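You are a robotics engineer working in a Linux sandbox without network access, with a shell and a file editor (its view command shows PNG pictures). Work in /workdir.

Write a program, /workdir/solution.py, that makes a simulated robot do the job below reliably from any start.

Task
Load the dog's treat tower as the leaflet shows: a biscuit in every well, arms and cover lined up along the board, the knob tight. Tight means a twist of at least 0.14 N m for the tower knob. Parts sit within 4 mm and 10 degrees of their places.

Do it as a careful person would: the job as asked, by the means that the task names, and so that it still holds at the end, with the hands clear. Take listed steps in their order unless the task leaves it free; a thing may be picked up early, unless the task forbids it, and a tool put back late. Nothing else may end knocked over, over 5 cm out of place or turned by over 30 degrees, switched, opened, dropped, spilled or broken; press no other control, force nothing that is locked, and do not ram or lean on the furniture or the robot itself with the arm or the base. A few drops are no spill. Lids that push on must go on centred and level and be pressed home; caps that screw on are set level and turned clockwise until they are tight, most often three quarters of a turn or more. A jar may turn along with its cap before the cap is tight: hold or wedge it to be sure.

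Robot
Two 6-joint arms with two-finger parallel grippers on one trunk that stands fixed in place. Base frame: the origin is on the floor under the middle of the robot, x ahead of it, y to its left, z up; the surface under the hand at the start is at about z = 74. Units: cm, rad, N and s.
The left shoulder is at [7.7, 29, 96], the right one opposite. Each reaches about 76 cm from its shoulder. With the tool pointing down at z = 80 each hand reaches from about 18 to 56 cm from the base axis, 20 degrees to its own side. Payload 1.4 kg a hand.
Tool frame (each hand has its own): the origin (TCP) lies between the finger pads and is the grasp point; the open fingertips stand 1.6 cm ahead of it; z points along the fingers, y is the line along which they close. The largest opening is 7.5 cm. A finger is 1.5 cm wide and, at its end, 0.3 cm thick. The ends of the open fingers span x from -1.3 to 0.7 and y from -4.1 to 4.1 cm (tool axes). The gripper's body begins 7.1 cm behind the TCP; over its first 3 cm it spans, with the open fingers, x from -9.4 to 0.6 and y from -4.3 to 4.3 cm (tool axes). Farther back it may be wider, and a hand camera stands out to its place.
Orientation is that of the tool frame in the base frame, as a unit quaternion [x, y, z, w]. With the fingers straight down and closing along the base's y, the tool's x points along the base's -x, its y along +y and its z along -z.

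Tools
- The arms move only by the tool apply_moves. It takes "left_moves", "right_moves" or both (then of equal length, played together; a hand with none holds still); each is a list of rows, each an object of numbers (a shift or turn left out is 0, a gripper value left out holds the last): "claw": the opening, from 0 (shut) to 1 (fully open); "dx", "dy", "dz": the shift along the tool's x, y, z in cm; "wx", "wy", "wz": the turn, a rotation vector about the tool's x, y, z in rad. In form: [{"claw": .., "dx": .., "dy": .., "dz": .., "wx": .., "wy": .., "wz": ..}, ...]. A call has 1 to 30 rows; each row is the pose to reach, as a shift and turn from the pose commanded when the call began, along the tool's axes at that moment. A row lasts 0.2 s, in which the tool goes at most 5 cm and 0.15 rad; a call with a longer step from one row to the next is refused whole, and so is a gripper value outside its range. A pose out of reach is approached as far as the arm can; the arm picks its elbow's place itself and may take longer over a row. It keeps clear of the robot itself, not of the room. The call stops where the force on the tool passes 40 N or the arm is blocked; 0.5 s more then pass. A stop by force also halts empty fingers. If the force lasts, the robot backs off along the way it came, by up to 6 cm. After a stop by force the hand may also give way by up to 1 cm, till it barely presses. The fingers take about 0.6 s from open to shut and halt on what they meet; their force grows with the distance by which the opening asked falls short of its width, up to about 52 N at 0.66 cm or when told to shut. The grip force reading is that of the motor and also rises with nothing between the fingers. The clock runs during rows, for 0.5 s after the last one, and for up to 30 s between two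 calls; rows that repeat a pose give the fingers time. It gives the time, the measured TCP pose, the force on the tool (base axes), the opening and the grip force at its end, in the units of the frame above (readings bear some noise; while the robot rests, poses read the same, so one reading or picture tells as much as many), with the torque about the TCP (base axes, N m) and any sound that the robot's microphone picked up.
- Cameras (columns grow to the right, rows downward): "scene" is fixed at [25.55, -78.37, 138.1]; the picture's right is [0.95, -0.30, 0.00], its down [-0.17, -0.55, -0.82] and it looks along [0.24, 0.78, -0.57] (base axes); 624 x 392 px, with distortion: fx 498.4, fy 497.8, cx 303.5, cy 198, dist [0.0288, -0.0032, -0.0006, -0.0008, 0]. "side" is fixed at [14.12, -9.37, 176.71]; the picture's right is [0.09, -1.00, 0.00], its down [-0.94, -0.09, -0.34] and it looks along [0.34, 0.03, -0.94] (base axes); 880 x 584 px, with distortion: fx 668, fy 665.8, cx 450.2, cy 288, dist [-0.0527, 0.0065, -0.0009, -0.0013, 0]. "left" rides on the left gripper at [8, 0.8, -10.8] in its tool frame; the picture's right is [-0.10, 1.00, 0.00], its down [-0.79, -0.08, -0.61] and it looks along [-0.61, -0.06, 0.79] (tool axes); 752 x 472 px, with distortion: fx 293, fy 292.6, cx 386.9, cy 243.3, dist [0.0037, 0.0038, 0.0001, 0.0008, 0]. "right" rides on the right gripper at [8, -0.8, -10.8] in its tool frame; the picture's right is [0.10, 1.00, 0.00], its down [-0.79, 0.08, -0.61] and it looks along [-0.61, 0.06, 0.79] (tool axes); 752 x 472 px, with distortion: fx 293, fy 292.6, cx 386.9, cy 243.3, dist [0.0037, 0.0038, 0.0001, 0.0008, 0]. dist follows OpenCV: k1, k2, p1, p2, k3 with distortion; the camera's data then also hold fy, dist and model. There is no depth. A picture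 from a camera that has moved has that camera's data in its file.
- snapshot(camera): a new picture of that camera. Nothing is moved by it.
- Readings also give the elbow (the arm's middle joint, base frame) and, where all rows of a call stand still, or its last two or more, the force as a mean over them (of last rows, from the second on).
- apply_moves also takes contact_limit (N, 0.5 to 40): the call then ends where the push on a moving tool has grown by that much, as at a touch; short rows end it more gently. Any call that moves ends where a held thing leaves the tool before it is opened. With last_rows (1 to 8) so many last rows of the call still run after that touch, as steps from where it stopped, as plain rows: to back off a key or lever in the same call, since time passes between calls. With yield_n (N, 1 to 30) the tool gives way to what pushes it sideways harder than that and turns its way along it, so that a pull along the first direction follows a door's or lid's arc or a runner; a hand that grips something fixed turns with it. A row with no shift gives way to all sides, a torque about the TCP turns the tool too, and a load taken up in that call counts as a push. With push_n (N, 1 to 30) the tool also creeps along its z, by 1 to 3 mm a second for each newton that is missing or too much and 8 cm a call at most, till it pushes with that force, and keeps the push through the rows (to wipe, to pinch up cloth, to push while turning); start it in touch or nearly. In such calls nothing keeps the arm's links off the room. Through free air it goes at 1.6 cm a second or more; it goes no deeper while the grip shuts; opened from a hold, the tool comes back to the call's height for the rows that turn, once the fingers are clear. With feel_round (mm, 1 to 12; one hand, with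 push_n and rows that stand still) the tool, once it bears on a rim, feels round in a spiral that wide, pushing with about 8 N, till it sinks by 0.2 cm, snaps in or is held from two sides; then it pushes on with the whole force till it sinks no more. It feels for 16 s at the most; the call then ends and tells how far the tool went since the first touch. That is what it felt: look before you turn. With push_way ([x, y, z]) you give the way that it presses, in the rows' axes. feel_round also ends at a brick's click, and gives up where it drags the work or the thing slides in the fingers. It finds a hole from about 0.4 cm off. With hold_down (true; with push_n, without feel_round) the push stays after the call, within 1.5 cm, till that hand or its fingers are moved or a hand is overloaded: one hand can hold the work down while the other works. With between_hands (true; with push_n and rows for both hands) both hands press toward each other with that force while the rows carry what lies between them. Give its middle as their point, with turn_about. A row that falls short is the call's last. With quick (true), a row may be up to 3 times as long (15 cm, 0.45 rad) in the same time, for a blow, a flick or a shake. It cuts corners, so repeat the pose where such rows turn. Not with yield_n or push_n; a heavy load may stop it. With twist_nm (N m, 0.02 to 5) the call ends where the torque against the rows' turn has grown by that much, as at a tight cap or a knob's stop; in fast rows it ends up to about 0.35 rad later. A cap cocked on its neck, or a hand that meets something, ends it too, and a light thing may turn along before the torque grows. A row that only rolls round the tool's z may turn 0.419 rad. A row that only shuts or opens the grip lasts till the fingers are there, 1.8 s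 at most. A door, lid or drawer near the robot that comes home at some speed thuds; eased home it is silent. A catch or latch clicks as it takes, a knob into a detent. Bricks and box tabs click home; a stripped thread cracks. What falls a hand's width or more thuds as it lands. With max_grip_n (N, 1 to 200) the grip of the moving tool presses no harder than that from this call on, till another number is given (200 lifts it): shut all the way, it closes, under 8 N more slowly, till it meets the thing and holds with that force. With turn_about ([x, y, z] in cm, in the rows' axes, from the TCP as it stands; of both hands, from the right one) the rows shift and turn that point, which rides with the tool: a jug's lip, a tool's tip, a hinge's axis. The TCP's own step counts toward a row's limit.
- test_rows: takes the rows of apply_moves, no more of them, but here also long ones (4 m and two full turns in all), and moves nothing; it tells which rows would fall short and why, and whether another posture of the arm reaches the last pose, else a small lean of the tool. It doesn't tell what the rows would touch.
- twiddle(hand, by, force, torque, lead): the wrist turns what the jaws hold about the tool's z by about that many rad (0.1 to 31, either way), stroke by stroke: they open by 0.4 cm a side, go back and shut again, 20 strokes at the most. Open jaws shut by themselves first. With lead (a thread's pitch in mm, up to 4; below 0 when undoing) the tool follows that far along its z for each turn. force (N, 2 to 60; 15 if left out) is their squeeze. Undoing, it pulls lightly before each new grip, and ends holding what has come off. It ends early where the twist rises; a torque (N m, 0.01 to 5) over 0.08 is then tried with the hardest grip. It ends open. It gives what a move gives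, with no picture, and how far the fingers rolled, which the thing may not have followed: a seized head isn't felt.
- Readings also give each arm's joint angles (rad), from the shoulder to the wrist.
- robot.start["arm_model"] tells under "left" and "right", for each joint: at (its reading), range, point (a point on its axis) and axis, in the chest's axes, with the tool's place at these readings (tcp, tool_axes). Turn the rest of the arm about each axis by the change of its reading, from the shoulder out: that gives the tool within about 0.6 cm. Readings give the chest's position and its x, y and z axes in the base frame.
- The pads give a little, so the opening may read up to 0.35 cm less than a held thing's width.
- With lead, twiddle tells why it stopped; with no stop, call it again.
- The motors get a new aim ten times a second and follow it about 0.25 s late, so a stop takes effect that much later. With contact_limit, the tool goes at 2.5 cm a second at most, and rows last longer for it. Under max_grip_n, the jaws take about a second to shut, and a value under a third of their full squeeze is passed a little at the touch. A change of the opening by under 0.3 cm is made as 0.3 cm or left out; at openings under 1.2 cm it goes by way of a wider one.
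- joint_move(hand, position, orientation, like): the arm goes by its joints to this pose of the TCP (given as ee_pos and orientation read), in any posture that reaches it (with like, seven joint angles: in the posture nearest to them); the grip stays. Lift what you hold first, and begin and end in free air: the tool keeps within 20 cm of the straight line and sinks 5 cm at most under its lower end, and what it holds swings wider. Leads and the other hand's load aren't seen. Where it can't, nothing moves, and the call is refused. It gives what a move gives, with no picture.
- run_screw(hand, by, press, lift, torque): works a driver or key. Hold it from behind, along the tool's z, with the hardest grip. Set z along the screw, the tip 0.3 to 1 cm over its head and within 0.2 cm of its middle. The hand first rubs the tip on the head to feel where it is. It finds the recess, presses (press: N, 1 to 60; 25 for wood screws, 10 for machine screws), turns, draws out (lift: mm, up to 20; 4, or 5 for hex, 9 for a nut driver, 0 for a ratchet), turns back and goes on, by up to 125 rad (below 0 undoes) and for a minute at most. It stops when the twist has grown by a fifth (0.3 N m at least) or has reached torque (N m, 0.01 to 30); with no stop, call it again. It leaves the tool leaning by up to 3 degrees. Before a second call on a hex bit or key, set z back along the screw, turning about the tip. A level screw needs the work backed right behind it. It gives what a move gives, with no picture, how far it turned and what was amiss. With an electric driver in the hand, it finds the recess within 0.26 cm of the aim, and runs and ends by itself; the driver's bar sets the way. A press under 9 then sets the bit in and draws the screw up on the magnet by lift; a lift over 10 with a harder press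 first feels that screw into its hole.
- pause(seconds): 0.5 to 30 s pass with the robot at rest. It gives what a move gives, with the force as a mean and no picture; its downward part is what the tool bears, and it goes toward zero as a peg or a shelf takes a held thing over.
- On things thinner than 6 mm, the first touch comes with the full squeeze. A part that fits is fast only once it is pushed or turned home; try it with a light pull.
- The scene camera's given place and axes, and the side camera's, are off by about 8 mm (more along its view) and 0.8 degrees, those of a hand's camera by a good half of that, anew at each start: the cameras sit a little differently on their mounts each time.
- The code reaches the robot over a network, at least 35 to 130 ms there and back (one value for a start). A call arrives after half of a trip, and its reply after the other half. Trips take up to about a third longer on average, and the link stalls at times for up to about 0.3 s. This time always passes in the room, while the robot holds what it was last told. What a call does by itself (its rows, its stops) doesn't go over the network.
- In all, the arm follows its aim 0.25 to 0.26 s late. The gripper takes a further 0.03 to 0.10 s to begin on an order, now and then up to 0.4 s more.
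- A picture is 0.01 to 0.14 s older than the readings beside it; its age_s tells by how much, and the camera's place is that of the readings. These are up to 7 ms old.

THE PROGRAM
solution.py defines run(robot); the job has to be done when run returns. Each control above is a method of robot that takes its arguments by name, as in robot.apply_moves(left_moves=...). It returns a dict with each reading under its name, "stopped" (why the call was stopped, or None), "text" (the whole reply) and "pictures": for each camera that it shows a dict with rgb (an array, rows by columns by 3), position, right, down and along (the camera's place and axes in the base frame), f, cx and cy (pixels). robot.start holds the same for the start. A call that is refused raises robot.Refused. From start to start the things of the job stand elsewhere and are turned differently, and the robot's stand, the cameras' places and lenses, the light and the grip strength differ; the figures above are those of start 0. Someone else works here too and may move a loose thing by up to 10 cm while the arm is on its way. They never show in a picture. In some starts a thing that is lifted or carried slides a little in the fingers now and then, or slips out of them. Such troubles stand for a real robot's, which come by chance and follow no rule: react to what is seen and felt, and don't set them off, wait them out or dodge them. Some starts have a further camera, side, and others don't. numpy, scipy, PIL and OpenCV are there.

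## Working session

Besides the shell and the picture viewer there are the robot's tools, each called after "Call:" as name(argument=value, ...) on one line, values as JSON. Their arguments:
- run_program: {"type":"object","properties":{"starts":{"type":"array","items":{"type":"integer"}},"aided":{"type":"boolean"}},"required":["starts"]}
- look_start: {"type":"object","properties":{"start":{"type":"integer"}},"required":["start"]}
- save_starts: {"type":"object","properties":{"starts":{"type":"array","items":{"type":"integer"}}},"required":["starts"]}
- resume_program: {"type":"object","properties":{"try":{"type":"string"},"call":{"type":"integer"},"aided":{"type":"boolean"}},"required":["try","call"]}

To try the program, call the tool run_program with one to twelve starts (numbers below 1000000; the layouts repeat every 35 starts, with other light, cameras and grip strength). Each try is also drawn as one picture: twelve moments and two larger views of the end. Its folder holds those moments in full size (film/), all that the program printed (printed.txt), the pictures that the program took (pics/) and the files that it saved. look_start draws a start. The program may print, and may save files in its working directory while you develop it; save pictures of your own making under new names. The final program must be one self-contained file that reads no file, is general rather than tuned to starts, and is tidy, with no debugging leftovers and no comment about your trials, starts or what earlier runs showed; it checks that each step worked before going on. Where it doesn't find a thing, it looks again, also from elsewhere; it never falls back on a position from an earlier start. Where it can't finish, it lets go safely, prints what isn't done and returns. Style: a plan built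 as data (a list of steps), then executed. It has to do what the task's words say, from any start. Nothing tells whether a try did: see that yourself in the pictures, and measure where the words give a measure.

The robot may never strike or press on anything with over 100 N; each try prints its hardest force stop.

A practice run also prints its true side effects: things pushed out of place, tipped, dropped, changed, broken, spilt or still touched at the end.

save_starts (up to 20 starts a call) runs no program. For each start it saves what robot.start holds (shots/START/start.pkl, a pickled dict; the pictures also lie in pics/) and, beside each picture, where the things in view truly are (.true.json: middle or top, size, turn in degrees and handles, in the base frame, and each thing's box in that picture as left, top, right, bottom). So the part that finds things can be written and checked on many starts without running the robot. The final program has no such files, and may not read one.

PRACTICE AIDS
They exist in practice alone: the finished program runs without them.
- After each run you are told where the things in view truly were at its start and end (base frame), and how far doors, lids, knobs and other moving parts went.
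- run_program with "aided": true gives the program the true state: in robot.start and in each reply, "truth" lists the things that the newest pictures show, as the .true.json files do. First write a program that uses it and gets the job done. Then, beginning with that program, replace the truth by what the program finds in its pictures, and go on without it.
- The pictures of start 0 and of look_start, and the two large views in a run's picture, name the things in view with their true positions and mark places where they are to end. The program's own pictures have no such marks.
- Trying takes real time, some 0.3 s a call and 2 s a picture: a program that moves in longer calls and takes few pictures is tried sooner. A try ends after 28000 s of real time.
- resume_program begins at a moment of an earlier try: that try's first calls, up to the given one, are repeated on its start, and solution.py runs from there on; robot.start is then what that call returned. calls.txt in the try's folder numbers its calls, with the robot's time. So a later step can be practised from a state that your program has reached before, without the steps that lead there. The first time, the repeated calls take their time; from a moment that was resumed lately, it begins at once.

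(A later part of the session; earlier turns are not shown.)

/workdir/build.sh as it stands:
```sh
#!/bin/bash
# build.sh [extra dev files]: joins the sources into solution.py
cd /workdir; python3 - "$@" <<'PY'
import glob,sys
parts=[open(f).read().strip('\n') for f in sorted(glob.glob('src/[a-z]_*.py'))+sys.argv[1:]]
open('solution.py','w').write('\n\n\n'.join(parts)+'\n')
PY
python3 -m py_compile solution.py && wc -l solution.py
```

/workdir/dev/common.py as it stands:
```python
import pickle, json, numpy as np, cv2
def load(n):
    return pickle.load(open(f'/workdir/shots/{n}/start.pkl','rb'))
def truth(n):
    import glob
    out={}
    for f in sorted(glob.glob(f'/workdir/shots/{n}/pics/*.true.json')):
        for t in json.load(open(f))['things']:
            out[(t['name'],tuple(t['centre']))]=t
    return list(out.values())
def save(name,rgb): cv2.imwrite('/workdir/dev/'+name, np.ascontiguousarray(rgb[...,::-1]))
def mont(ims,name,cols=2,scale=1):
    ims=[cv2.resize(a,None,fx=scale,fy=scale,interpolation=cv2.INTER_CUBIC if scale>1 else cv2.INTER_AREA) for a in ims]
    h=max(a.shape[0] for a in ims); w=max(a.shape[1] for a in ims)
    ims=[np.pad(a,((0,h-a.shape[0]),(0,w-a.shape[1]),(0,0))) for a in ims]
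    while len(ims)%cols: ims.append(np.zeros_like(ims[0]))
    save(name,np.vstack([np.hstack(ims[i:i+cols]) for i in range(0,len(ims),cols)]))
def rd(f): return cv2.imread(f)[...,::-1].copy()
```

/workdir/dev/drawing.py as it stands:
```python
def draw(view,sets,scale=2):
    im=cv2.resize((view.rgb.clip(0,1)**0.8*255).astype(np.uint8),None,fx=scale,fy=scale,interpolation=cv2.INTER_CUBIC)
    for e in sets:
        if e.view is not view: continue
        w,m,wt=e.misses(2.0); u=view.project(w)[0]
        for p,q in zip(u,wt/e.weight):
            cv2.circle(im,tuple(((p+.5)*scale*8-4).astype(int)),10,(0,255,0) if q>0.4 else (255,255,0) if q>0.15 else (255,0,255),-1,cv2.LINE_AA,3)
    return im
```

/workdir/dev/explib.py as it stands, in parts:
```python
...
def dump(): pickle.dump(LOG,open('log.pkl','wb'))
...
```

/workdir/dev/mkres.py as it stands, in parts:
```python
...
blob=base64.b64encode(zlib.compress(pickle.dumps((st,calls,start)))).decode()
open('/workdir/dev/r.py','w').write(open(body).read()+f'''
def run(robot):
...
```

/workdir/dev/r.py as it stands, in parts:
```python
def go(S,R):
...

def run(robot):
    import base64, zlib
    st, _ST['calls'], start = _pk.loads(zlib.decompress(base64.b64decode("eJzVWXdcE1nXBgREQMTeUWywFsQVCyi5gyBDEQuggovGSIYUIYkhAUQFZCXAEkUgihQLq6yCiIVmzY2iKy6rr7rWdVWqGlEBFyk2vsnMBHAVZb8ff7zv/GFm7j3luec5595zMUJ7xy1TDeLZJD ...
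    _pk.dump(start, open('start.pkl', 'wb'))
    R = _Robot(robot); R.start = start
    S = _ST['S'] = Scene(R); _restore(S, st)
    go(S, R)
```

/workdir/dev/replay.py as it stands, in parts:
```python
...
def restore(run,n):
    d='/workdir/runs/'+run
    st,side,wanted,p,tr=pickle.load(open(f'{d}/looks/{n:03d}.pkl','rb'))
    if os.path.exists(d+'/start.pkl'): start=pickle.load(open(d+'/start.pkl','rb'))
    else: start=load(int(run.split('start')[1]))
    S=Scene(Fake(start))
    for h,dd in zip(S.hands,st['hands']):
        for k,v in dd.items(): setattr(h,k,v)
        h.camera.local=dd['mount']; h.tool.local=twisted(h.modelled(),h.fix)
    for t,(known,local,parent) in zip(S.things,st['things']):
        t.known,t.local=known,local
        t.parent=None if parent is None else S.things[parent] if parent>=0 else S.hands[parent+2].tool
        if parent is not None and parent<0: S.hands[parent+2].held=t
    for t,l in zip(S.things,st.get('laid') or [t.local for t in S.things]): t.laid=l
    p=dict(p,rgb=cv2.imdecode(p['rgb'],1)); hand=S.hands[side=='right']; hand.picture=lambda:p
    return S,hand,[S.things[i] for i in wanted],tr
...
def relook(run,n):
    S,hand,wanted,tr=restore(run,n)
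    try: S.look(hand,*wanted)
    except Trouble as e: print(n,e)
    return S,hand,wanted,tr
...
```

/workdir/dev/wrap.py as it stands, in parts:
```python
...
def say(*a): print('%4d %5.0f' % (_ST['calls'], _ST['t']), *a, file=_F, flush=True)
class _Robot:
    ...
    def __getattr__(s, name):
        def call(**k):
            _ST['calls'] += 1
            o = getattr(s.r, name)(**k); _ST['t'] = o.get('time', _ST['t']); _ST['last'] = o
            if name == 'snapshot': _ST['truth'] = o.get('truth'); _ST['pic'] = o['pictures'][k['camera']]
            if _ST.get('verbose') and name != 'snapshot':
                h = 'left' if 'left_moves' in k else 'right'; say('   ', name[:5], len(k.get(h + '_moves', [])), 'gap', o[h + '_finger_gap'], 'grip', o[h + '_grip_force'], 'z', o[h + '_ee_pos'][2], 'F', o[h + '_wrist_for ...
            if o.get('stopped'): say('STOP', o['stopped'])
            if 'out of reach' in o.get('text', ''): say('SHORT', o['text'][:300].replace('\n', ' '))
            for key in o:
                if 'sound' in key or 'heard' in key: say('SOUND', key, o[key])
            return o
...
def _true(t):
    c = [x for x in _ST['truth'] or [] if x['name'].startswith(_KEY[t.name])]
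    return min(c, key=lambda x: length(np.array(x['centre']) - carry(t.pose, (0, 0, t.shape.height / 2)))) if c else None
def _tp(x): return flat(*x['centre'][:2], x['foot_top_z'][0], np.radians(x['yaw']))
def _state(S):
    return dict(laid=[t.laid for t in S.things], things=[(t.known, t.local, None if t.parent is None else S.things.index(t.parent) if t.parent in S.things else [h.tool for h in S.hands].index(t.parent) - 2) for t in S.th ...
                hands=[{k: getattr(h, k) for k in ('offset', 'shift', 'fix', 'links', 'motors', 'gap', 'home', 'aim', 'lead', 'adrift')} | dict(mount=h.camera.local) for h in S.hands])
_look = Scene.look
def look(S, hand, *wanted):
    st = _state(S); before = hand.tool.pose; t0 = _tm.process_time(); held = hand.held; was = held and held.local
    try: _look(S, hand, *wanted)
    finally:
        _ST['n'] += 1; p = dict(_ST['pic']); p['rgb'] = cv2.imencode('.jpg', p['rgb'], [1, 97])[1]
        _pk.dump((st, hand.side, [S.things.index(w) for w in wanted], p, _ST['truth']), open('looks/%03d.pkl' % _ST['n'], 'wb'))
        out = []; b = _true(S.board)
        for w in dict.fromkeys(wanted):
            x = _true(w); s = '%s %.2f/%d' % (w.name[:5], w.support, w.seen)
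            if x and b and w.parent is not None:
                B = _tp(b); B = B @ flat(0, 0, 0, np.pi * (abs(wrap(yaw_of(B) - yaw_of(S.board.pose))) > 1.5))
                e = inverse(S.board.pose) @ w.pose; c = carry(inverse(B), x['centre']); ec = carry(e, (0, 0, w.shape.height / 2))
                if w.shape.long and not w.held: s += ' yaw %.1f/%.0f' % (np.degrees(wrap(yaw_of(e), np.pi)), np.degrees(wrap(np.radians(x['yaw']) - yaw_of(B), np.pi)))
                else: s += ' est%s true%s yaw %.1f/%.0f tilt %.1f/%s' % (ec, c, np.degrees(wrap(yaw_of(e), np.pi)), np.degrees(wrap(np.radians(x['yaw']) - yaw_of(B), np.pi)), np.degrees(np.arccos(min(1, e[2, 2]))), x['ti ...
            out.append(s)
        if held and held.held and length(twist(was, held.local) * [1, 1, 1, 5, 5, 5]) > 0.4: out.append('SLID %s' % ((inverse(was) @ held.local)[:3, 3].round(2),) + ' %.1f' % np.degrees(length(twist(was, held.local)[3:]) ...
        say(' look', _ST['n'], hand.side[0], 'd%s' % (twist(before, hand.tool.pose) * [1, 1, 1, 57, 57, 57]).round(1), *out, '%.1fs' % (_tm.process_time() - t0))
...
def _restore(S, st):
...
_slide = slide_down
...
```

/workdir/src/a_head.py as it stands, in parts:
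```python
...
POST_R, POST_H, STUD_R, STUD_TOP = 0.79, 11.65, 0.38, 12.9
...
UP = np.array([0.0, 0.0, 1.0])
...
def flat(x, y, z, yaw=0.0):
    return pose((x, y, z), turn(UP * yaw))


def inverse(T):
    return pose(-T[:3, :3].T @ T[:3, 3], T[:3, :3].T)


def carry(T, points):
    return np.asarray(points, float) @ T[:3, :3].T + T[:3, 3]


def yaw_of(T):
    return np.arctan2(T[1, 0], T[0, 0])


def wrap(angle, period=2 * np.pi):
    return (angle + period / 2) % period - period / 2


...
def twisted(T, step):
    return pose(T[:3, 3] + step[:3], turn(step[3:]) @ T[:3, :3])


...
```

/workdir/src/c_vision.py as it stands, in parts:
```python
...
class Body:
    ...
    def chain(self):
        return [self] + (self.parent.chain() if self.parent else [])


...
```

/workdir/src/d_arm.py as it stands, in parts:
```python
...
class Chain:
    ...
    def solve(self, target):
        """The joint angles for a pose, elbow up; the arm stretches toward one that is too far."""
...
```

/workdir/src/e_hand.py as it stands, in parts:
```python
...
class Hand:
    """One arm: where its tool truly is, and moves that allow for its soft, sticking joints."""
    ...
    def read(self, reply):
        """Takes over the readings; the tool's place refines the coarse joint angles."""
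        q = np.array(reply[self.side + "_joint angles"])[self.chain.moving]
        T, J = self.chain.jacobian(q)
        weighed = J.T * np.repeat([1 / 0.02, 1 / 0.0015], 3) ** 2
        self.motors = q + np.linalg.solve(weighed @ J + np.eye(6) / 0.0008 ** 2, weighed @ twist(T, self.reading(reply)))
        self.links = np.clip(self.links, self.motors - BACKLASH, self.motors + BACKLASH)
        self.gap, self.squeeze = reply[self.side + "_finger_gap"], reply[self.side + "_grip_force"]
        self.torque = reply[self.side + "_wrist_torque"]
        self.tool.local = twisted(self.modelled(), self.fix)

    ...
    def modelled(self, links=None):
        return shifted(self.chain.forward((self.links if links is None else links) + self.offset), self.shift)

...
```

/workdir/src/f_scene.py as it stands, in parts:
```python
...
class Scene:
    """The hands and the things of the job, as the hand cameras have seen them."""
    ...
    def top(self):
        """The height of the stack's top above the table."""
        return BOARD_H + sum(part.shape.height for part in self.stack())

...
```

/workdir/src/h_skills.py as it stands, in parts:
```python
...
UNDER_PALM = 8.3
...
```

```bash
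cd /workdir && cat dev/vis.py && cat > dev/mkres2.py <<'E'
# mkres2.py RUN LOOK CALL body.py : dev/r.py resumes right after a look; body defines go(scene, robot)
import sys,pickle,base64,zlib
from replay import *
run,n,call,body=sys.argv[1:5]
S,hand,wanted,tr=relook(run,int(n))
st=dict(laid=[t.laid for t in S.things], things=[(t.known, t.local, None if t.parent is None else S.things.index(t.parent) if t.parent in S.things else [h.tool for h in S.hands].index(t.parent) - 2) for t in S.things],
        hands=[{k: getattr(h, k) for k in ('offset', 'shift', 'fix', 'links', 'motors', 'gap', 'home', 'aim', 'lead', 'adrift')} | dict(mount=h.camera.local) for h in S.hands])
start=pickle.load(open('/workdir/runs/'+run+'/start.pkl','rb'))
blob=base64.b64encode(zlib.compress(pickle.dumps((st,int(call),start)))).decode()
open('/workdir/dev/r.py','w').write(open(body).read()+f'''
def run(robot):
    import base64, zlib
    st, _ST['calls'], start = _pk.loads(zlib.decompress(base64.b64decode("{blob}")))
    _pk.dump(start, open('start.pkl', 'wb'))
    R = _Robot(robot); R.start = start
    S = _ST['S'] = Scene(R); _restore(S, st)
    for h in S.hands: h.squeeze = robot.start[h.side + '_grip_force']
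    go(S, R)
''')
E
sed -n 78,96p runs/042_start12/log.txt | cut -c1-250; sed -n 123,137p runs/042_start0/log.txt | cut -c1-250;  sed -n 109,127p runs/042_start19/log.txt | cut -c1-250; sed -n 3,25p runs/042_start5/log.txt | cut -c1-250
```

```text
from common import *
import glob,time
for f in sorted(glob.glob('/workdir/src/[a-y]_*.py')): exec(compile(open(f).read(),f,'exec'))
np.set_printoptions(precision=2,suppress=True,linewidth=170)
exec(open('/workdir/dev/drawing.py').read())
def true_bodies(T):
    out=[]
    for t in T:
        k=t['name'].split()[0]; P=flat(*t['centre'][:2],t['foot_top_z'][0],np.radians(t['yaw']))
        if 'board' in t['name']:
            b=Body('board',P,SHAPES['board'],'wood'); out+=[b,Body('post',pose(),SHAPES['post'],'steel',b)]
        elif k in('blue','green','yellow'): out.append(Body(k,P,SHAPES['arm'],k))
        elif k=='white': out.append(Body(k,P,SHAPES['cover'],k))
        elif k=='dog': out.append(Body('biscuit',P,SHAPES['biscuit'],'biscuit'))
        elif k=='tower': out.append(Body('knob',P,SHAPES['knob'],'red'))
    return out
class Fake:
    def __init__(s,start): s.start=start
 228   408  look 47 l d[ 0.1 -0.   0.   0.   0.1  0. ] board 0.73/46 biscu 0.93/14 est[6.83 0.08 6.92] true[6.9  0.32 7.  ] yaw 70.4/-74 tilt 0.0/0 0.2s
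 228   408 STEP thread green arm
 228   408  take green arm right tilt 45 [ 48.92 -38.86  74.  ]
 231   418  look 48 r d[-0.1 -0.1 -0.2 -0.1 -0.2  0.1] green 0.64/115 0.1s
 233   420  locate green arm 1 from [ 48.71 -39.01  74.  ] to False None 0.12
 233   420  look 49 r d[-0.2 -0.   0.  -0.4  0.3  0.3] green 0.44/134 0.8s
 236   424   gap 3.94 53.2
 239   432  look 50 r d[ 0.  -0.3 -0.5 -0.8  0.2  0. ] board 0.84/6 green 0.51/126 est[ 7.6   4.64 15.8 ] true[ 7.62  4.63 15.8 ] yaw -59.7/-60 tilt 3.2/3 SLID [-0.1  -0.01 -0.75] 2.3 1.3s
 247   444  look 51 r d[-0.2  0.4 -0.1  0.9  0.1  0.3] board 0.78/19 green 0.53/122 est[ 1.77  1.37 13.81] true[ 1.77  1.53 13.8 ] yaw -56.5/-57 tilt 3.9/4 SLID [-0.03  0.01 -0.4 ] 1.5 0.2s
 255   454  look 52 r d[ 0.1 -0.2 -0.  -0.5 -0.1 -0. ] board 0.70/21 green 0.55/122 est[-0.97 -0.51 15.26] true[-0.99 -0.42 15.3 ] yaw -61.1/-62 tilt 0.9/1 0.3s
 263   464  look 53 r d[ 0.1 -0.   0.1 -0.1 -0.1 -0.1] board 0.74/20 green 0.54/122 est[-0.76 -0.41 15.35] true[-0.79 -0.31 15.4 ] yaw -61.5/-62 tilt 1.5/2 0.2s
 271   474  look 54 r d[-0.1  0.1  0.   0.1  0.   0. ] board 0.77/21 green 0.54/122 est[-0.38 -0.1  15.34] true[-0.3  -0.11 15.4 ] yaw -59.7/-60 tilt 0.1/0 0.2s
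 277   481  look 55 r d[-0.1  0.1 -0.   0.1 -0.1  0. ] board 0.81/21 green 0.55/122 est[ 0.08  0.03 15.29] true[ 0.   0.  15.3] yaw -60.1/-60 tilt 0.2/0 0.2s
 290   519  slid in 13 calls [-2.22  2.23  0.07  0.22  0.59  0.69] [-3.7, -1.3, -1.4]
 293   522  locate board 1 from [63.76 -3.96 74.  ] to False None 0.28
 293   522 TROUBLE the board isn't where it was
 293   522  look 56 r d[ 0.1 -0.2  0.   0.  -0.  -0.1] board 0.28/190 green 0.04/92 yaw -60.0/-62 1.8s
 295   527 TROUBLE the green arm isn't where it was
 295   527  look 57 r d[ 0.1  0.1  0.1 -0.6  0.4  0.2] board 0.71/79 green 0.10/78 yaw 39.9/-62 1.5s
 391   731 STEP thread cover
 391   731  take cover left tilt 45 [60.66 20.88 74.  ]
 394   742  look 73 l d[-0.1 -0.  -0.  -0.7  0.2 -0.1] cover 0.90/75 0.2s
 396   745  look 74 l d[ 0.1 -0.1  0.   0.3 -0.1  0. ] cover 0.80/100 0.2s
 400   750   gap 3.92 50.2
 402   756  locate board 1 from [62.05 -0.95 74.  ] to False None 0.45
 402   756  look 75 l d[-0.3  0.2 -0.2 -0.   0.1  0.1] board 0.45/48 cover 0.71/83 est[-5.68  7.33 16.73] true[-5.59  7.4  16.6 ] yaw 39.5/39 tilt 0.7/1 2.6s
 408   767  look 76 l d[-0.1  0.   0.   0.2 -0.1 -0. ] board 0.92/24 cover 0.63/83 est[ 0.04  0.11 14.63] true[-0.02 -0.1  14.6 ] yaw 39.6/39 tilt 0.5/1 0.2s
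 421   808 TROUBLE the cover sticks on the post
 423   812  locate board 1 from [62.16 -1.   74.  ] to False None 0.46
 423   812  look 77 l d[-0.3  0.1 -0.1 -0.1  0.2  0.1] board 0.45/49 cover 0.75/85 est[-5.66  7.11 16.37] true[-5.65  7.11 16.3 ] yaw 40.1/40 tilt 0.2/1 1.7s
 426   818  look 78 l d[-0.   0.1 -0.1 -0.  -0.1  0. ] board 0.90/25 cover 0.63/85 est[ 0.05  0.   14.53] true[-0.04 -0.2  14.6 ] yaw 40.1/40 tilt 0.1/1 0.3s
 435   846  slid in 9 calls [ 0.16 -0.08  0.15  0.01 -0.02 -0.02] [-4.5, 1.9, -0.1]
 438   849  look 79 l d[ 0.1 -0.1  0.1  0.3 -0.  -0. ] board 0.88/32 cover 0.73/84 yaw 39.5/40 0.2s
 438   849 STEP line_up 1.5
 297   575 STEP thread cover
 297   575  drag cover
 300   586  look 68 l d[-0.1 -0.1 -0.1 -0.3  0.7 -0.2] cover 0.72/129 0.2s
 305   595  locate cover 1 from [60.08 28.6  74.  ] to [61.86 28.16 74.  ] None 0.76
 305   595  look 69 l d[-0.1 -0.   0.  -0.1  0.1 -0.1] cover 0.76/126 0.8s
 305   595  take cover left tilt 35 [61.83 28.11 74.  ]
 308   604  look 70 l d[-0.4 -0.2 -0.4  0.3  0.1  0. ] cover 0.92/86 0.1s
 310   606  look 71 l d[-0.  -0.   0.1 -0.1  0.  -0. ] cover 0.85/101 0.2s
 314   612   gap 3.91 55.0
 317   620  look 72 l d[-0.1  0.  -0.2  0.1  0.4  0. ] board 0.63/113 cover 0.80/87 est[-5.79  6.89 17.3 ] true[-5.76  7.08 17.3 ] yaw 39.3/39 tilt 0.7/0 0.2s
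 320   625  look 73 l d[-0.1  0.1 -0.   0.3  0.1  0. ] board 0.87/34 cover 0.82/86 est[ 0.23  0.1  14.56] true[ 0.22  0.05 14.6 ] yaw 40.4/40 tilt 0.7/1 0.2s
 322   627  look 74 l d[-0.1 -0.   0.1  0.  -0.3 -0. ] board 0.89/30 cover 0.81/86 est[-0.07  0.09 14.76] true[-0.1   0.02 14.7 ] yaw 39.5/39 tilt 0.3/1 0.2s
 335   667 TROUBLE the cover sticks on the post
 337   671  look 75 l d[-0.2 -0.1 -0.2  0.   0.4  0. ] board 0.67/139 cover 0.78/87 est[-4.58  8.12 15.87] true[-4.44  8.31 15.8 ] yaw 29.9/29 tilt 1.4/1 0.2s
 342   679  look 76 l d[ 0.1  0.1 -0.   0.2  0.2  0. ] board 0.82/34 cover 0.80/88 est[ 0.22 -0.13 14.42] true[ 0.29 -0.07 14.5 ] yaw 30.0/30 tilt 0.7/0 0.2s
 345   682  look 77 l d[-0.  -0.  -0.1  0.2  0.  -0. ] board 0.83/33 cover 0.82/88 est[-0.05 -0.   14.37] true[ 0.02  0.1  14.4 ] yaw 29.8/30 tilt 0.4/1 0.3s
 346   684  slid in 1 calls [ 0.04 -0.08  0.13 -0.29 -0.1   0.03] [-2.3, 1.7, 0.0]
 349   687  look 78 l d[ 0.  -0.   0.1 -0.1 -0.4 -0. ] board 0.67/49 cover 0.76/90 yaw 29.8/30 0.3s
 349   687 STEP line_up 1.5
  25    34 STEP thread blue arm
  25    34  take blue arm right tilt 40 [ 53.14 -27.65  74.  ]
  27    66  look 1 r d[-0.  -0.  -0.   0.4 -0.2 -0.1] blue  0.72/120 0.2s
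  29    69  look 2 r d[-0.1 -0.1  0.1 -0.2 -0.2  0.1] blue  0.49/141 0.6s
  33    74   gap 3.96 49.6
  35    81  locate board 1 from [55.49 -7.12 74.  ] to False None 0.10
  35    81  look 3 r d[-0.1 -0.2 -0.2 -0.2  0.2 -0.1] board 0.50/33 blue  0.51/128 est[ 2.88  8.46 17.26] true[ 2.94  8.38 17.4 ] yaw -20.0/-21 tilt 0.2/0 1.5s
  43    94  locate yellow arm 1 from [32.3  24.09 74.  ] to False None 0.43
  43    94  locate knob 1 from [39.44 -8.15 74.  ] to False None 0.00
  43    94  look 4 r d[-0.4 -0.8 -1.3 -0.2  0.3  0.1] board 0.54/42 blue  0.49/129 est[-0.64  0.39 13.82] true[ 0.2  -0.02 15.3 ] yaw -20.4/-21 tilt 0.9/1 1.4s
  45    97  look 5 r d[ 0.1 -1.  -0.3 -0.5 -0.  -0. ] board 0.61/38 blue  0.49/129 est[-1.08  0.03 14.87] true[ 0.66 -0.46 16.6 ] yaw -20.0/-21 tilt 0.6/0 0.6s
  48   101  look 6 r d[-0.  -1.  -0.1 -0.4 -0.1  0.1] board 0.58/38 blue  0.49/128 est[-1.    0.1  14.97] true[ 1.88 -0.36 16.8 ] yaw -19.7/-21 tilt 0.5/1 0.7s
  50   104  locate board 1 from [55.43 -7.12 74.  ] to False None 0.53
  50   104  look 7 r d[ 0.1  0.  -0.  -0.2 -0.1 -0. ] board 0.55/38 blue  0.50/128 est[-0.03 -0.03 15.07] true[ 2.66 -0.53 16.9 ] yaw -19.9/-21 tilt 0.2/1 0.9s
  64   146 TROUBLE the blue arm sticks on the post
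  75   166  locate yellow arm 5 from [32.3  24.09 74.  ] to [32.26 24.06 74.  ] None 0.83
  75   166  locate knob 5 from [39.44 -8.15 74.  ] to [39.4  -8.16 74.  ] None 0.91
  77   176  locate board 1 from [55.42 -7.1  74.  ] to False None 0.13
  77   176  look 8 r d[-0.2 -0.2 -0.2 -0.2  0.1  0. ] board 0.49/34 blue  0.50/126 est[ 2.87  8.72 17.07] true[ 2.97  8.67 17.3 ] yaw -20.2/-21 tilt 0.9/1 1.6s
  79   180  look 9 r d[-0.1  0.1  0.  -0.1  0.3 -0.1] board 0.61/38 blue  0.47/128 est[ 0.03  0.07 15.29] true[ 0.2  -0.02 15.4 ] yaw -20.4/-21 tilt 0.4/0 0.9s
  83   193  slid in 4 calls [ 0.09  0.04  0.18  0.12 -0.39  0.01] [-0.6, -0.1, 0.4]
  86   196  look 10 r d[ 0.1  0.2  0.  -0.   0.3  0.1] board 0.57/183 blue  0.74/70 yaw -19.8/-20 0.2s
  86   196 STEP line_up 3.0
```

```bash
cd /workdir && cat > dev/i1.py <<'E'
def peek(S, hand, label=''):
    """Prints blind estimate, seen estimate and truth without changing the state."""
    st = _state(S); part = hand.held; back = inverse(S.board.pose); blind = back @ part.pose; F = _ST['last'][hand.side + '_wrist_force']; M = _ST['last'][hand.side + '_wrist_torque']
    aim = back @ hand.modelled(hand.chain.solve(hand.aim)) ; aim = back @ twisted(hand.modelled(hand.chain.solve(hand.aim)), hand.fix) @ part.local
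    try: _look(S, hand, S.board, part)
    except Trouble as e: pass
    seen = inverse(S.board.pose) @ part.pose; x, b = _true(part), _true(S.board); sup = S.board.support, S.board.seen
    p = dict(_ST['pic']); p['rgb'] = cv2.imencode('.jpg', p['rgb'], [1, 97])[1]; _ST['n'] += 1
    _pk.dump((st, hand.side, [0, S.things.index(part)], p, _ST['truth']), open('looks/%03d.pkl' % _ST['n'], 'wb'))
    B = _tp(b); B = B @ flat(0, 0, 0, np.pi * (abs(wrap(yaw_of(B) - yaw_of(S.board.pose))) > 1.5))
    say(label, _ST['n'], 'aim', aim[:3, 3], 'blind', blind[:3, 3], 'seen', seen[:3, 3], 'true', carry(inverse(B), x['centre']) - UP * part.shape.height / 2, 'tilt %.1f/%s' % (np.degrees(np.arccos(min(1, seen[2, 2]))), x['tilt']), 'F', F, 'b %.2f/%d' % sup, 'board', b['centre'])
    _restore(S, st)
def go(S, R):
    hand = next(h for h in S.hands if h.held); part = hand.held
    seat = S.top(); release = max(seat, STUD_TOP - UNDER_PALM)
    yaw = np.radians(10) * round(yaw_of(inverse(S.board.pose) @ part.pose) / np.radians(10))
    T = S.board.pose @ flat(0, 0, release, yaw)
    def run(*a, **k): Hand.run(hand, *a, **k); peek(S, hand, 'rows %d' % len(a[0]))
    hand.run = run
    try: _slide(hand, T)
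    except Trouble: pass
E
cd dev && python3 mkres2.py 042_start15 7 77 i1.py && cd .. && ./build.sh dev/wrap.py dev/r.py
```

```text
1943 solution.py
```

Call:
resume_program(try="042_start15", call=77, aided=true)

```text
start 15: the program ran to its end; ended at 195 s after 26 calls; force stops 0; side effects: dt tray0 is still touched; picture: runs/043_start15/film.png
truly, at the start (base frame, cm): treat tower board middle [59.5, 3.5, 80.4], turned 82.0 degrees; blue swivel arm middle [64.8, -18.5, 75.2], turned -1.0 degrees; dog biscuit middle [31.3, 25.1, 74.7], turned 35.0 degrees; dog biscuit middle [37.5, -14.5, 74.7], turned -7.0 degrees; yellow swivel arm middle [35.8, 34.2, 75.2], turned 7.0 degrees; dog biscuit middle [35.0, -0.2, 74.7], turned -168.0 degrees; dog biscuit middle [44.2, -13.7, 74.7], turned -116.0 degrees; green swivel arm middle [55.2, -32.6, 75.2], turned -161.0 degrees; dog biscuit middle [44.0, 5.9, 74.7], turned -18.0 degrees; dog biscuit middle [33.1, 14.2, 74.7], turned -49.0 degrees; white swivel cover middle [61.4, 40.1, 74.7], turned -51.0 degrees; tower knob middle [26.2, -6.6, 75.2], turned -92.0 degrees; scrap tray middle [48.0, -47.2, 75.1], turned -90.0 degrees
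truly, at the end (base frame, cm): treat tower board middle [59.5, 3.5, 80.4], turned 82.0 degrees; blue swivel arm middle [59.7, 3.6, 87.0], turned 52.0 degrees; dog biscuit middle [31.3, 25.1, 74.7], turned 35.0 degrees; dog biscuit middle [37.5, -14.5, 74.7], turned -7.0 degrees; yellow swivel arm middle [35.8, 34.2, 75.2], turned 7.0 degrees; dog biscuit middle [35.0, -0.2, 74.7], turned -168.0 degrees; dog biscuit middle [44.2, -13.7, 74.7], turned -116.0 degrees; green swivel arm middle [55.2, -32.6, 75.2], turned -161.0 degrees; dog biscuit middle [44.0, 5.9, 74.7], turned -18.0 degrees; dog biscuit middle [33.1, 14.2, 74.7], turned -49.0 degrees; white swivel cover middle [61.4, 40.1, 74.7], turned -51.0 degrees; tower knob middle [26.2, -6.6, 75.2], turned -92.0 degrees; treat tower leaflet middle [82.2, 8.0, 87.3], turned -90.0 degrees
```

```bash
cd /workdir && cat runs/043_start15/log.txt | cut -c1-260
```

```text
  79   154 rows 7 1 aim [ 0.25 -0.43 11.34] blind [ 0.16  0.03 11.44] seen [ 0.19 -0.18 11.62] true [ 0.13 -0.18 11.7 ] tilt 1.0/1 F [-2.8, -2.8, 2.9] b 0.89/45 board [59.5, 3.5, 80.4]
  81   159 rows 17 2 aim [ 0.42 -0.48 11.33] blind [ 0.22  0.07 11.45] seen [ 0.22 -0.19 11.63] true [ 0.13 -0.18 11.8 ] tilt 0.7/0 F [-0.6, -1.1, 3.0] b 0.91/45 board [59.5, 3.5, 80.4]
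  83   162 rows 4 3 aim [ 0.19 -0.5  11.13] blind [ 0.08 -0.   11.42] seen [ 0.21 -0.19 11.63] true [ 0.13 -0.18 11.8 ] tilt 0.7/1 F [-1.7, -1.0, 3.1] b 0.92/45 board [59.5, 3.5, 80.4]
  85   166 rows 17 4 aim [ 0.68 -0.63 11.13] blind [ 0.2  -0.06 11.45] seen [ 0.24 -0.22 11.68] true [ 0.14 -0.28 11.8 ] tilt 0.8/1 F [-4.5, -2.6, 3.4] b 0.92/44 board [59.5, 3.5, 80.4]
  87   168 rows 4 5 aim [ 0.28 -0.42 11.13] blind [ 0.16  0.06 11.48] seen [ 0.26 -0.23 11.68] true [ 0.14 -0.28 11.8 ] tilt 0.9/1 F [0.7, 0.4, 2.6] b 0.93/43 board [59.5, 3.5, 80.4]
  89   173 rows 17 6 aim [ 0.12 -0.31 11.12] blind [ 0.11  0.08 11.45] seen [ 0.25 -0.22 11.69] true [ 0.14 -0.28 11.8 ] tilt 1.5/1 F [1.0, 0.7, 2.2] b 0.93/43 board [59.5, 3.5, 80.4]
  91   175 rows 4 7 aim [ 0.28 -0.42 11.13] blind [ 0.2   0.13 11.44] seen [ 0.3  -0.22 11.68] true [ 0.14 -0.28 11.8 ] tilt 1.2/1 F [-4.1, -1.7, 1.9] b 0.89/44 board [59.5, 3.5, 80.4]
  93   180 rows 17 8 aim [-0.14 -0.16 11.12] blind [ 0.02  0.09 11.47] seen [ 0.18 -0.21 11.66] true [ 0.03 -0.2  11.8 ] tilt 1.4/2 F [0.5, 1.3, 3.0] b 0.91/43 board [59.5, 3.5, 80.4]
  95   182 rows 4 9 aim [ 0.28 -0.42 11.15] blind [ 0.03  0.09 11.43] seen [ 0.11 -0.22 11.66] true [ 0.03 -0.2  11.8 ] tilt 0.8/1 F [-5.1, -1.3, -0.3] b 0.89/46 board [59.5, 3.5, 80.4]
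  97   186 rows 17 10 aim [ 0.29 -0.41 11.14] blind [ 0.18  0.19 11.39] seen [ 0.2  -0.16 11.59] true [ 0.03 -0.2  11.7 ] tilt 1.1/1 F [1.4, 0.8, 1.8] b 0.90/44 board [59.5, 3.5, 80.4]
  99   188 rows 4 11 aim [ 0.22 -0.48 11.07] blind [ 0.04  0.08 11.38] seen [ 0.15 -0.16 11.59] true [ 0.03 -0.2  11.7 ] tilt 1.0/1 F [0.4, -0.4, 2.9] b 0.92/45 board [59.5, 3.5, 80.4]
 101   193 rows 17 12 aim [ 0.68 -0.63 11.07] blind [ 0.27  0.03 11.4 ] seen [ 0.24 -0.19 11.62] true [ 0.13 -0.18 11.7 ] tilt 0.8/1 F [-2.2, -1.7, 4.9] b 0.90/44 board [59.5, 3.5, 80.4]
 103   195 rows 4 13 aim [ 0.19 -0.5  11.07] blind [ 0.08  0.03 11.42] seen [ 0.18 -0.18 11.64] true [ 0.13 -0.18 11.8 ] tilt 0.7/1 F [2.8, -0.2, 3.6] b 0.90/44 board [59.5, 3.5, 80.4]
 103   195 TROUBLE the blue arm sticks on the post
```

```bash
cd /workdir && grep -l feel_round dev/*.py; grep -h -A14 "STEP set_knob" runs/042_start{0,4,8,15,19,5}/log.txt | grep -E "STEP|knob " | cut -c1-220
```

```text
dev/b5.py
dev/k2.py
 458   880 STEP set_knob
 458   880  take knob left tilt 45 [ 31.   -13.25  74.  ]
 461   889  look 85 l d[ 0.   0.7 -0.   0.2  0.2  0. ] knob 0.87/44 0.1s
 463   891  look 86 l d[-0.4  0.2 -0.   0.1  0.1  0. ] knob 0.78/43 0.1s
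 471   907  look 87 l d[-0.1  0.1 -0.1  0.5  0.5 -0. ] board 0.84/27 knob 0.90/33 est[ 0.3   0.43 16.24] true[ 0.39  0.43 16.2 ] yaw 49.9/-67 tilt 1.4/1 0.3s
 474   911  look 88 l d[-0.1 -0.1  0.  -0.4  0.2 -0. ] board 0.79/28 knob 0.93/33 est[-0.12  0.11 14.58] true[-0.08  0.12 14.5 ] yaw 49.2/-67 tilt 0.5/0 0.3s
 477   914  look 89 l d[ 0.1  0.1 -0.   0.2 -0.1  0. ] board 0.75/217 knob 0.92/33 est[ 0.14 -0.12 14.59] true[ 0.18 -0.14 14.5 ] yaw 50.2/-66 tilt 0.9/1 0.2s
 480   918  look 90 l d[-0.  -0.   0.  -0.2  0.1 -0. ] board 0.78/29 knob 0.93/33 est[-0.05  0.11 14.61] true[-0.1   0.02 14.5 ] yaw 49.5/-67 tilt 1.0/0 0.2s
 482   920  look 91 l d[ 0.   0.  -0.   0.1 -0.1  0. ] board 0.75/216 knob 0.91/33 est[ 0.12 -0.02 14.6 ] true[ 0.08 -0.12 14.5 ] yaw 50.0/-67 tilt 1.2/1 0.2s
 487   926  look 92 l d[-0. -0. -0. -0.  0. -0.] board 0.80/29 knob 0.92/33 est[-0.01  0.08 14.6 ] true[ 0.   0.  14.5] yaw 50.1/-67 tilt 1.3/0 0.2s
 489   928  look 93 l d[-0.   0.   0.2 -0.  -0.2  0. ] board 0.78/216 knob 0.93/33 est[ 0.01  0.07 13.95] true[ 0.   0.  13.8] yaw 50.6/-67 tilt 1.0/0 0.2s
 491   931 STEP tighten
 494   942  look 94 r d[-0.6 -0.3 -0.4 -0.2  1.1  0. ] board 0.69/143 knob 0.72/40 est[ 0.    0.   13.87] true[ 0.   0.  13.8] yaw 50.1/-67 tilt 0.0/0 0.2s
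 496   944  look 95 r d[ 0.2  0.   0.1 -0.2  0.5  0. ] board 0.77/28 knob 0.75/38 est[ 0.    0.   13.89] true[ 0.   0.  13.8] yaw 49.9/-67 tilt 0.0/0 0.2s
 405   761 STEP set_knob
 405   761  take knob left tilt 45 [41.02 -6.71 74.  ]
 408   773  look 88 l d[-0.2  0.1 -0.2  0.7 -0.2 -0.2] knob 0.77/42 0.2s
 410   776  look 89 l d[-0.1  0.  -0.1  0.1 -0.3 -0. ] knob 0.70/40 0.2s
 415   784  look 90 l d[-0.1  0.1 -0.2  0.7  0.4  0. ] board 0.72/212 knob 0.90/30 est[ 0.2   0.14 16.6 ] true[ 0.31  0.19 16.6 ] yaw 49.9/31 tilt 0.9/0 0.2s
 421   792  look 91 l d[ 0.   0.  -0.  -0.   0.2  0. ] board 0.75/228 knob 0.91/30 est[ 0.01 -0.03 14.46] true[ 0.1  0.1 14.4] yaw 50.0/32 tilt 0.3/0 0.2s
 423   794  look 92 l d[ 0.   0.   0.2 -0.2 -0.3 -0. ] board 0.83/31 knob 0.87/30 est[-0.02 -0.09 13.9 ] true[ 0.  -0.  13.8] yaw 49.7/31 tilt 0.2/0 0.2s
 424   795 STEP tighten
 429   809  look 93 r d[ 0.  -0.2 -0.3 -0.1  0.4  0. ] board 0.88/21 knob 0.69/43 est[-0.    0.   13.92] true[ 0.  -0.  13.8] yaw 49.2/31 tilt 0.0/0 0.2s
 431   811  look 94 r d[ 0.  -0.   0.  -0.   0.2 -0. ] board 0.88/29 knob 0.87/39 est[-0.    0.   13.88] true[ 0.  -0.  13.8] yaw 49.1/31 tilt 0.0/0 0.2s
 442   832  look 95 r d[ 0.   0.   0.  -0.   0.1 -0. ] board 0.88/30 knob 0.85/39 est[-0.    0.   13.85] true[ 0.  -0.  13.8] yaw 49.1/-58 tilt 0.0/0 0.2s
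 409   745 STEP set_knob
 409   745  take knob right tilt 45 [ 40.88 -21.54  74.  ]
 411   752  look 87 r d[-0.5 -0.4 -0.1 -0.5 -0.6 -0. ] knob 0.77/41 0.2s
 413   754  look 88 r d[ 0.   0.1 -0.   0.6  0.3  0. ] knob 0.80/39 0.2s
 420   766  look 89 r d[-0.3 -0.1 -0.3 -0.4 -0.   0. ] board 0.93/24 knob 0.89/31 est[ 0.11  0.4  16.5 ] true[ 0.18  0.31 16.5 ] yaw -58.7/46 tilt 0.0/0 0.2s
 423   770  look 90 r d[ 0.  -0.   0.   0.1 -0.  -0. ] board 0.81/29 knob 0.90/31 est[-0.01 -0.03 14.65] true[ 0.01 -0.1  14.6 ] yaw -60.2/44 tilt 0.0/0 0.2s
 425   772  look 91 r d[ 0.1  0.   0.2 -0.1  0.2  0. ] board 0.76/33 knob 0.85/32 est[-0.05 -0.02 14.12] true[ 0.01 -0.1  14.  ] yaw -60.1/44 tilt 1.4/4 0.2s
 427   774  look 92 r d[-0.  -0.  -0.3 -0.1  0.2  0. ] board 0.73/33 knob 0.84/32 est[-0.07 -0.05 14.11] true[ 0.01 -0.1  14.  ] yaw -60.0/44 tilt 1.7/4 0.2s
 434   783  look 93 r d[ 0.  -0.   0.1 -0.1  0.  -0. ] board 0.76/33 knob 0.82/33 est[-0.   -0.07 14.09] true[ 0.11 -0.09 14.  ] yaw -59.5/45 tilt 2.1/4 0.3s
 441   792  look 94 r d[-0.1 -0.   0.  -0.1 -0.2 -0. ] board 0.77/32 knob 0.89/32 est[-0.04 -0.07 14.18] true[ 0.01 -0.1  14.1 ] yaw -59.7/45 tilt 1.8/3 0.2s
 443   793  look 95 r d[ 0.   0.1  0.2  0.2 -0.1  0. ] board 0.74/34 knob 0.90/31 est[ 0.11 -0.12 13.83] true[ 0.   0.  13.8] yaw -59.5/45 tilt 1.7/0 0.3s
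 445   797 STEP tighten
 447   800  look 96 r d[-0.  -0.1 -0.2 -0.2  0.6 -0. ] board 0.89/19 knob 0.78/40 est[-0.    0.   13.89] true[ 0.   0.  13.8] yaw -60.7/45 tilt 0.0/0 0.2s
 449   803  look 97 r d[ 0.  -0.  -0.  -0.   0.1 -0. ] board 0.89/28 knob 0.74/38 est[-0.    0.   13.86] true[ 0.   0.  13.8] yaw -61.5/45 tilt 0.0/0 0.3s
 463   858 STEP set_knob
 463   858  take knob left tilt 45 [26.23 -6.34 74.  ]
 467   873  look 96 l d[ 0.2  0.5 -0.2  0.1 -0.  -0. ] knob 0.91/42 0.2s
 469   876  look 97 l d[ 0.   0.  -0.1  0.2  0.1 -0. ] knob 0.80/40 0.1s
 476   889  look 98 l d[-0.1  0.  -0.1  0.5  0.3 -0. ] board 0.90/28 knob 0.86/30 est[ 0.12  0.45 16.53] true[ 0.14  0.42 16.5 ] yaw 39.7/84 tilt 0.8/0 0.2s
 481   895  look 99 l d[ 0.1  0.3 -0.  -0.  -0.   0. ] board 0.94/32 knob 0.87/31 est[ 0.33 -0.06 14.3 ] true[ 0.23 -0.17 14.2 ] yaw 41.1/86 tilt 0.8/1 0.2s
 483   897  look 100 l d[-0.  -0.   0.  -0.1  0.  -0. ] board 0.92/31 knob 0.87/31 est[-0.03  0.07 14.42] true[-0.1  -0.01 14.3 ] yaw 39.3/84 tilt 1.1/1 0.2s
 485   899  look 101 l d[ 0.1  0.   0.1 -0.1  0.1  0. ] board 0.93/32 knob 0.87/31 est[ 0.03  0.03 13.93] true[ 0.   0.  13.8] yaw 39.3/84 tilt 0.4/0 0.2s
 487   902 STEP tighten
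 489   908  look 102 l d[ 0.1 -0.  -0.2  0.5  0.1 -0. ] board 0.51/132 knob 0.86/32 est[ 0.    0.   13.92] true[ 0.   0.  13.8] yaw 35.6/84 tilt 0.0/0 2.0s
 491   912  look 103 l d[-0.1 -0.1  0.  -0.1  0.1 -0. ] board 0.77/30 knob 0.86/38 est[ 0.    0.   13.87] true[ 0.   0.  13.8] yaw 34.7/84 tilt 0.0/0 0.2s
 503   934  look 104 l d[ 0.1  0.2 -0.   0.1  0.   0. ] board 0.75/29 knob 0.89/39 est[ 0.    0.   13.84] true[ 0.   0.  13.8] yaw 33.7/-5 tilt 0.0/0 0.2s
 387   744 STEP set_knob
 387   744  take knob left tilt 45 [ 26.1  -12.03  74.  ]
 390   753  look 86 l d[ 0.3  0.3 -0.2  0.2 -0.1  0. ] knob 0.91/42 0.1s
 392   756  look 87 l d[-0.  -0.  -0.1  0.1 -0.  -0. ] knob 0.59/40 0.1s
 399   769  look 88 l d[-0.1 -0.1 -0.3  0.5  0.6 -0. ] board 0.89/55 knob 0.81/31 est[ 0.61  0.18 16.33] true[ 0.67  0.25 16.4 ] yaw 10.1/53 tilt 1.7/1 0.3s
 401   771  look 89 l d[ 0.1  0.2 -0.   0.   0.1  0. ] board 0.88/59 knob 0.80/31 est[ 0.19 -0.2  14.31] true[ 0.37 -0.19 14.3 ] yaw 10.4/54 tilt 0.5/1 0.2s
 404   774  look 90 l d[-0.  -0.1  0.   0.1 -0.1 -0. ] board 0.88/58 knob 0.80/31 est[ 0.01  0.01 14.42] true[ 0.12  0.07 14.5 ] yaw 9.2/52 tilt 0.9/1 0.2s
 406   776  look 91 l d[-0.  -0.   0.1  0.  -0.3  0. ] board 0.84/55 knob 0.79/31 est[-0.03  0.03 13.85] true[ 0.   0.  13.8] yaw 9.2/53 tilt 0.8/0 0.3s
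 408   780 STEP tighten
 410   785  look 92 l d[-0.2 -0.1 -0.1  0.5 -0.1  0. ] board 0.81/7 knob 0.81/32 est[ 0.   0.  13.9] true[ 0.   0.  13.8] yaw 11.2/53 tilt 0.0/0 0.2s
 412   787  look 93 l d[ 0.  -0.1  0.   0.1  0.1 -0.1] board 0.62/267 knob 0.80/38 est[ 0.    0.   13.91] true[ 0.   0.  13.8] yaw 7.9/53 tilt 0.0/0 0.3s
 424   810  look 94 l d[ 0.   0.  -0.   0.   0.1 -0.1] board 0.66/24 knob 0.81/38 est[ 0.    0.   13.87] true[ 0.   0.  13.8] yaw 4.2/-37 tilt 0.0/0 0.3s
 389   763 STEP set_knob
 389   763  take knob left tilt 45 [39.4  -8.16 74.  ]
 391   769  look 89 l d[-0.3  0.3 -0.2  1.1 -0.8 -0. ] knob 0.79/41 0.2s
 393   772  look 90 l d[ 0.  -0.1 -0.1 -0.  -0.   0. ] knob 0.77/38 0.2s
 399   784  look 91 l d[-0.1  0.3 -0.2  0.5  0.6 -0. ] board 0.83/29 knob 0.83/28 est[ 0.28  0.05 16.83] true[ 0.21  0.08 16.8 ] yaw 29.4/-44 tilt 0.6/0 0.3s
 407   794  look 92 l d[-0.1 -0.  -0.1 -0.   0.1 -0. ] board 0.91/33 knob 0.86/27 est[-0.09  0.04 14.03] true[ 0.1  -0.01 14.  ] yaw 30.1/-43 tilt 0.9/1 0.2s
 414   803  look 93 l d[ 0.2  0.1  0.   0.3 -0.3  0. ] board 0.91/33 knob 0.87/27 est[ 0.07 -0.18 14.19] true[ 0.18 -0.22 14.2 ] yaw 30.5/-43 tilt 0.3/1 0.2s
 419   809  look 94 l d[-0.  -0.   0.1 -0.1  0.  -0. ] board 0.90/33 knob 0.88/27 est[-0.02 -0.   14.43] true[ 0.1  -0.01 14.4 ] yaw 29.5/-44 tilt 0.6/1 0.2s
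 421   811  look 95 l d[ 0.  -0.   0.2 -0.2 -0.  -0. ] board 0.89/34 knob 0.81/28 est[-0.19 -0.05 13.84] true[ 0.  0. 14.] yaw 29.5/-44 tilt 0.8/4 0.3s
 425   816  look 96 l d[-0.  -0.  -0.2  0.   0.1 -0. ] board 0.91/34 knob 0.85/27 est[-0.02  0.09 14.39] true[ 0.22  0.18 14.5 ] yaw 29.0/-44 tilt 1.1/4 0.2s
 427   818  look 97 l d[ 0.1 -0.   0.3 -0.  -0.2  0. ] board 0.87/36 knob 0.80/27 est[ 0.07  0.19 13.95] true[ 0.23  0.28 14.1 ] yaw 29.0/-44 tilt 1.0/4 0.2s
 429   821 STEP tighten
 432   831 TROUBLE the knob isn't where it was
 432   831  look 98 r d[-0.2 -0.2 -0.1 -0.3  0.3 -0. ] board 0.80/169 knob 0.25/40 est[ 0.    0.   13.95] true[ 0.23  0.28 14.  ] yaw 30.0/-44 tilt 0.0/7 0.6s
```

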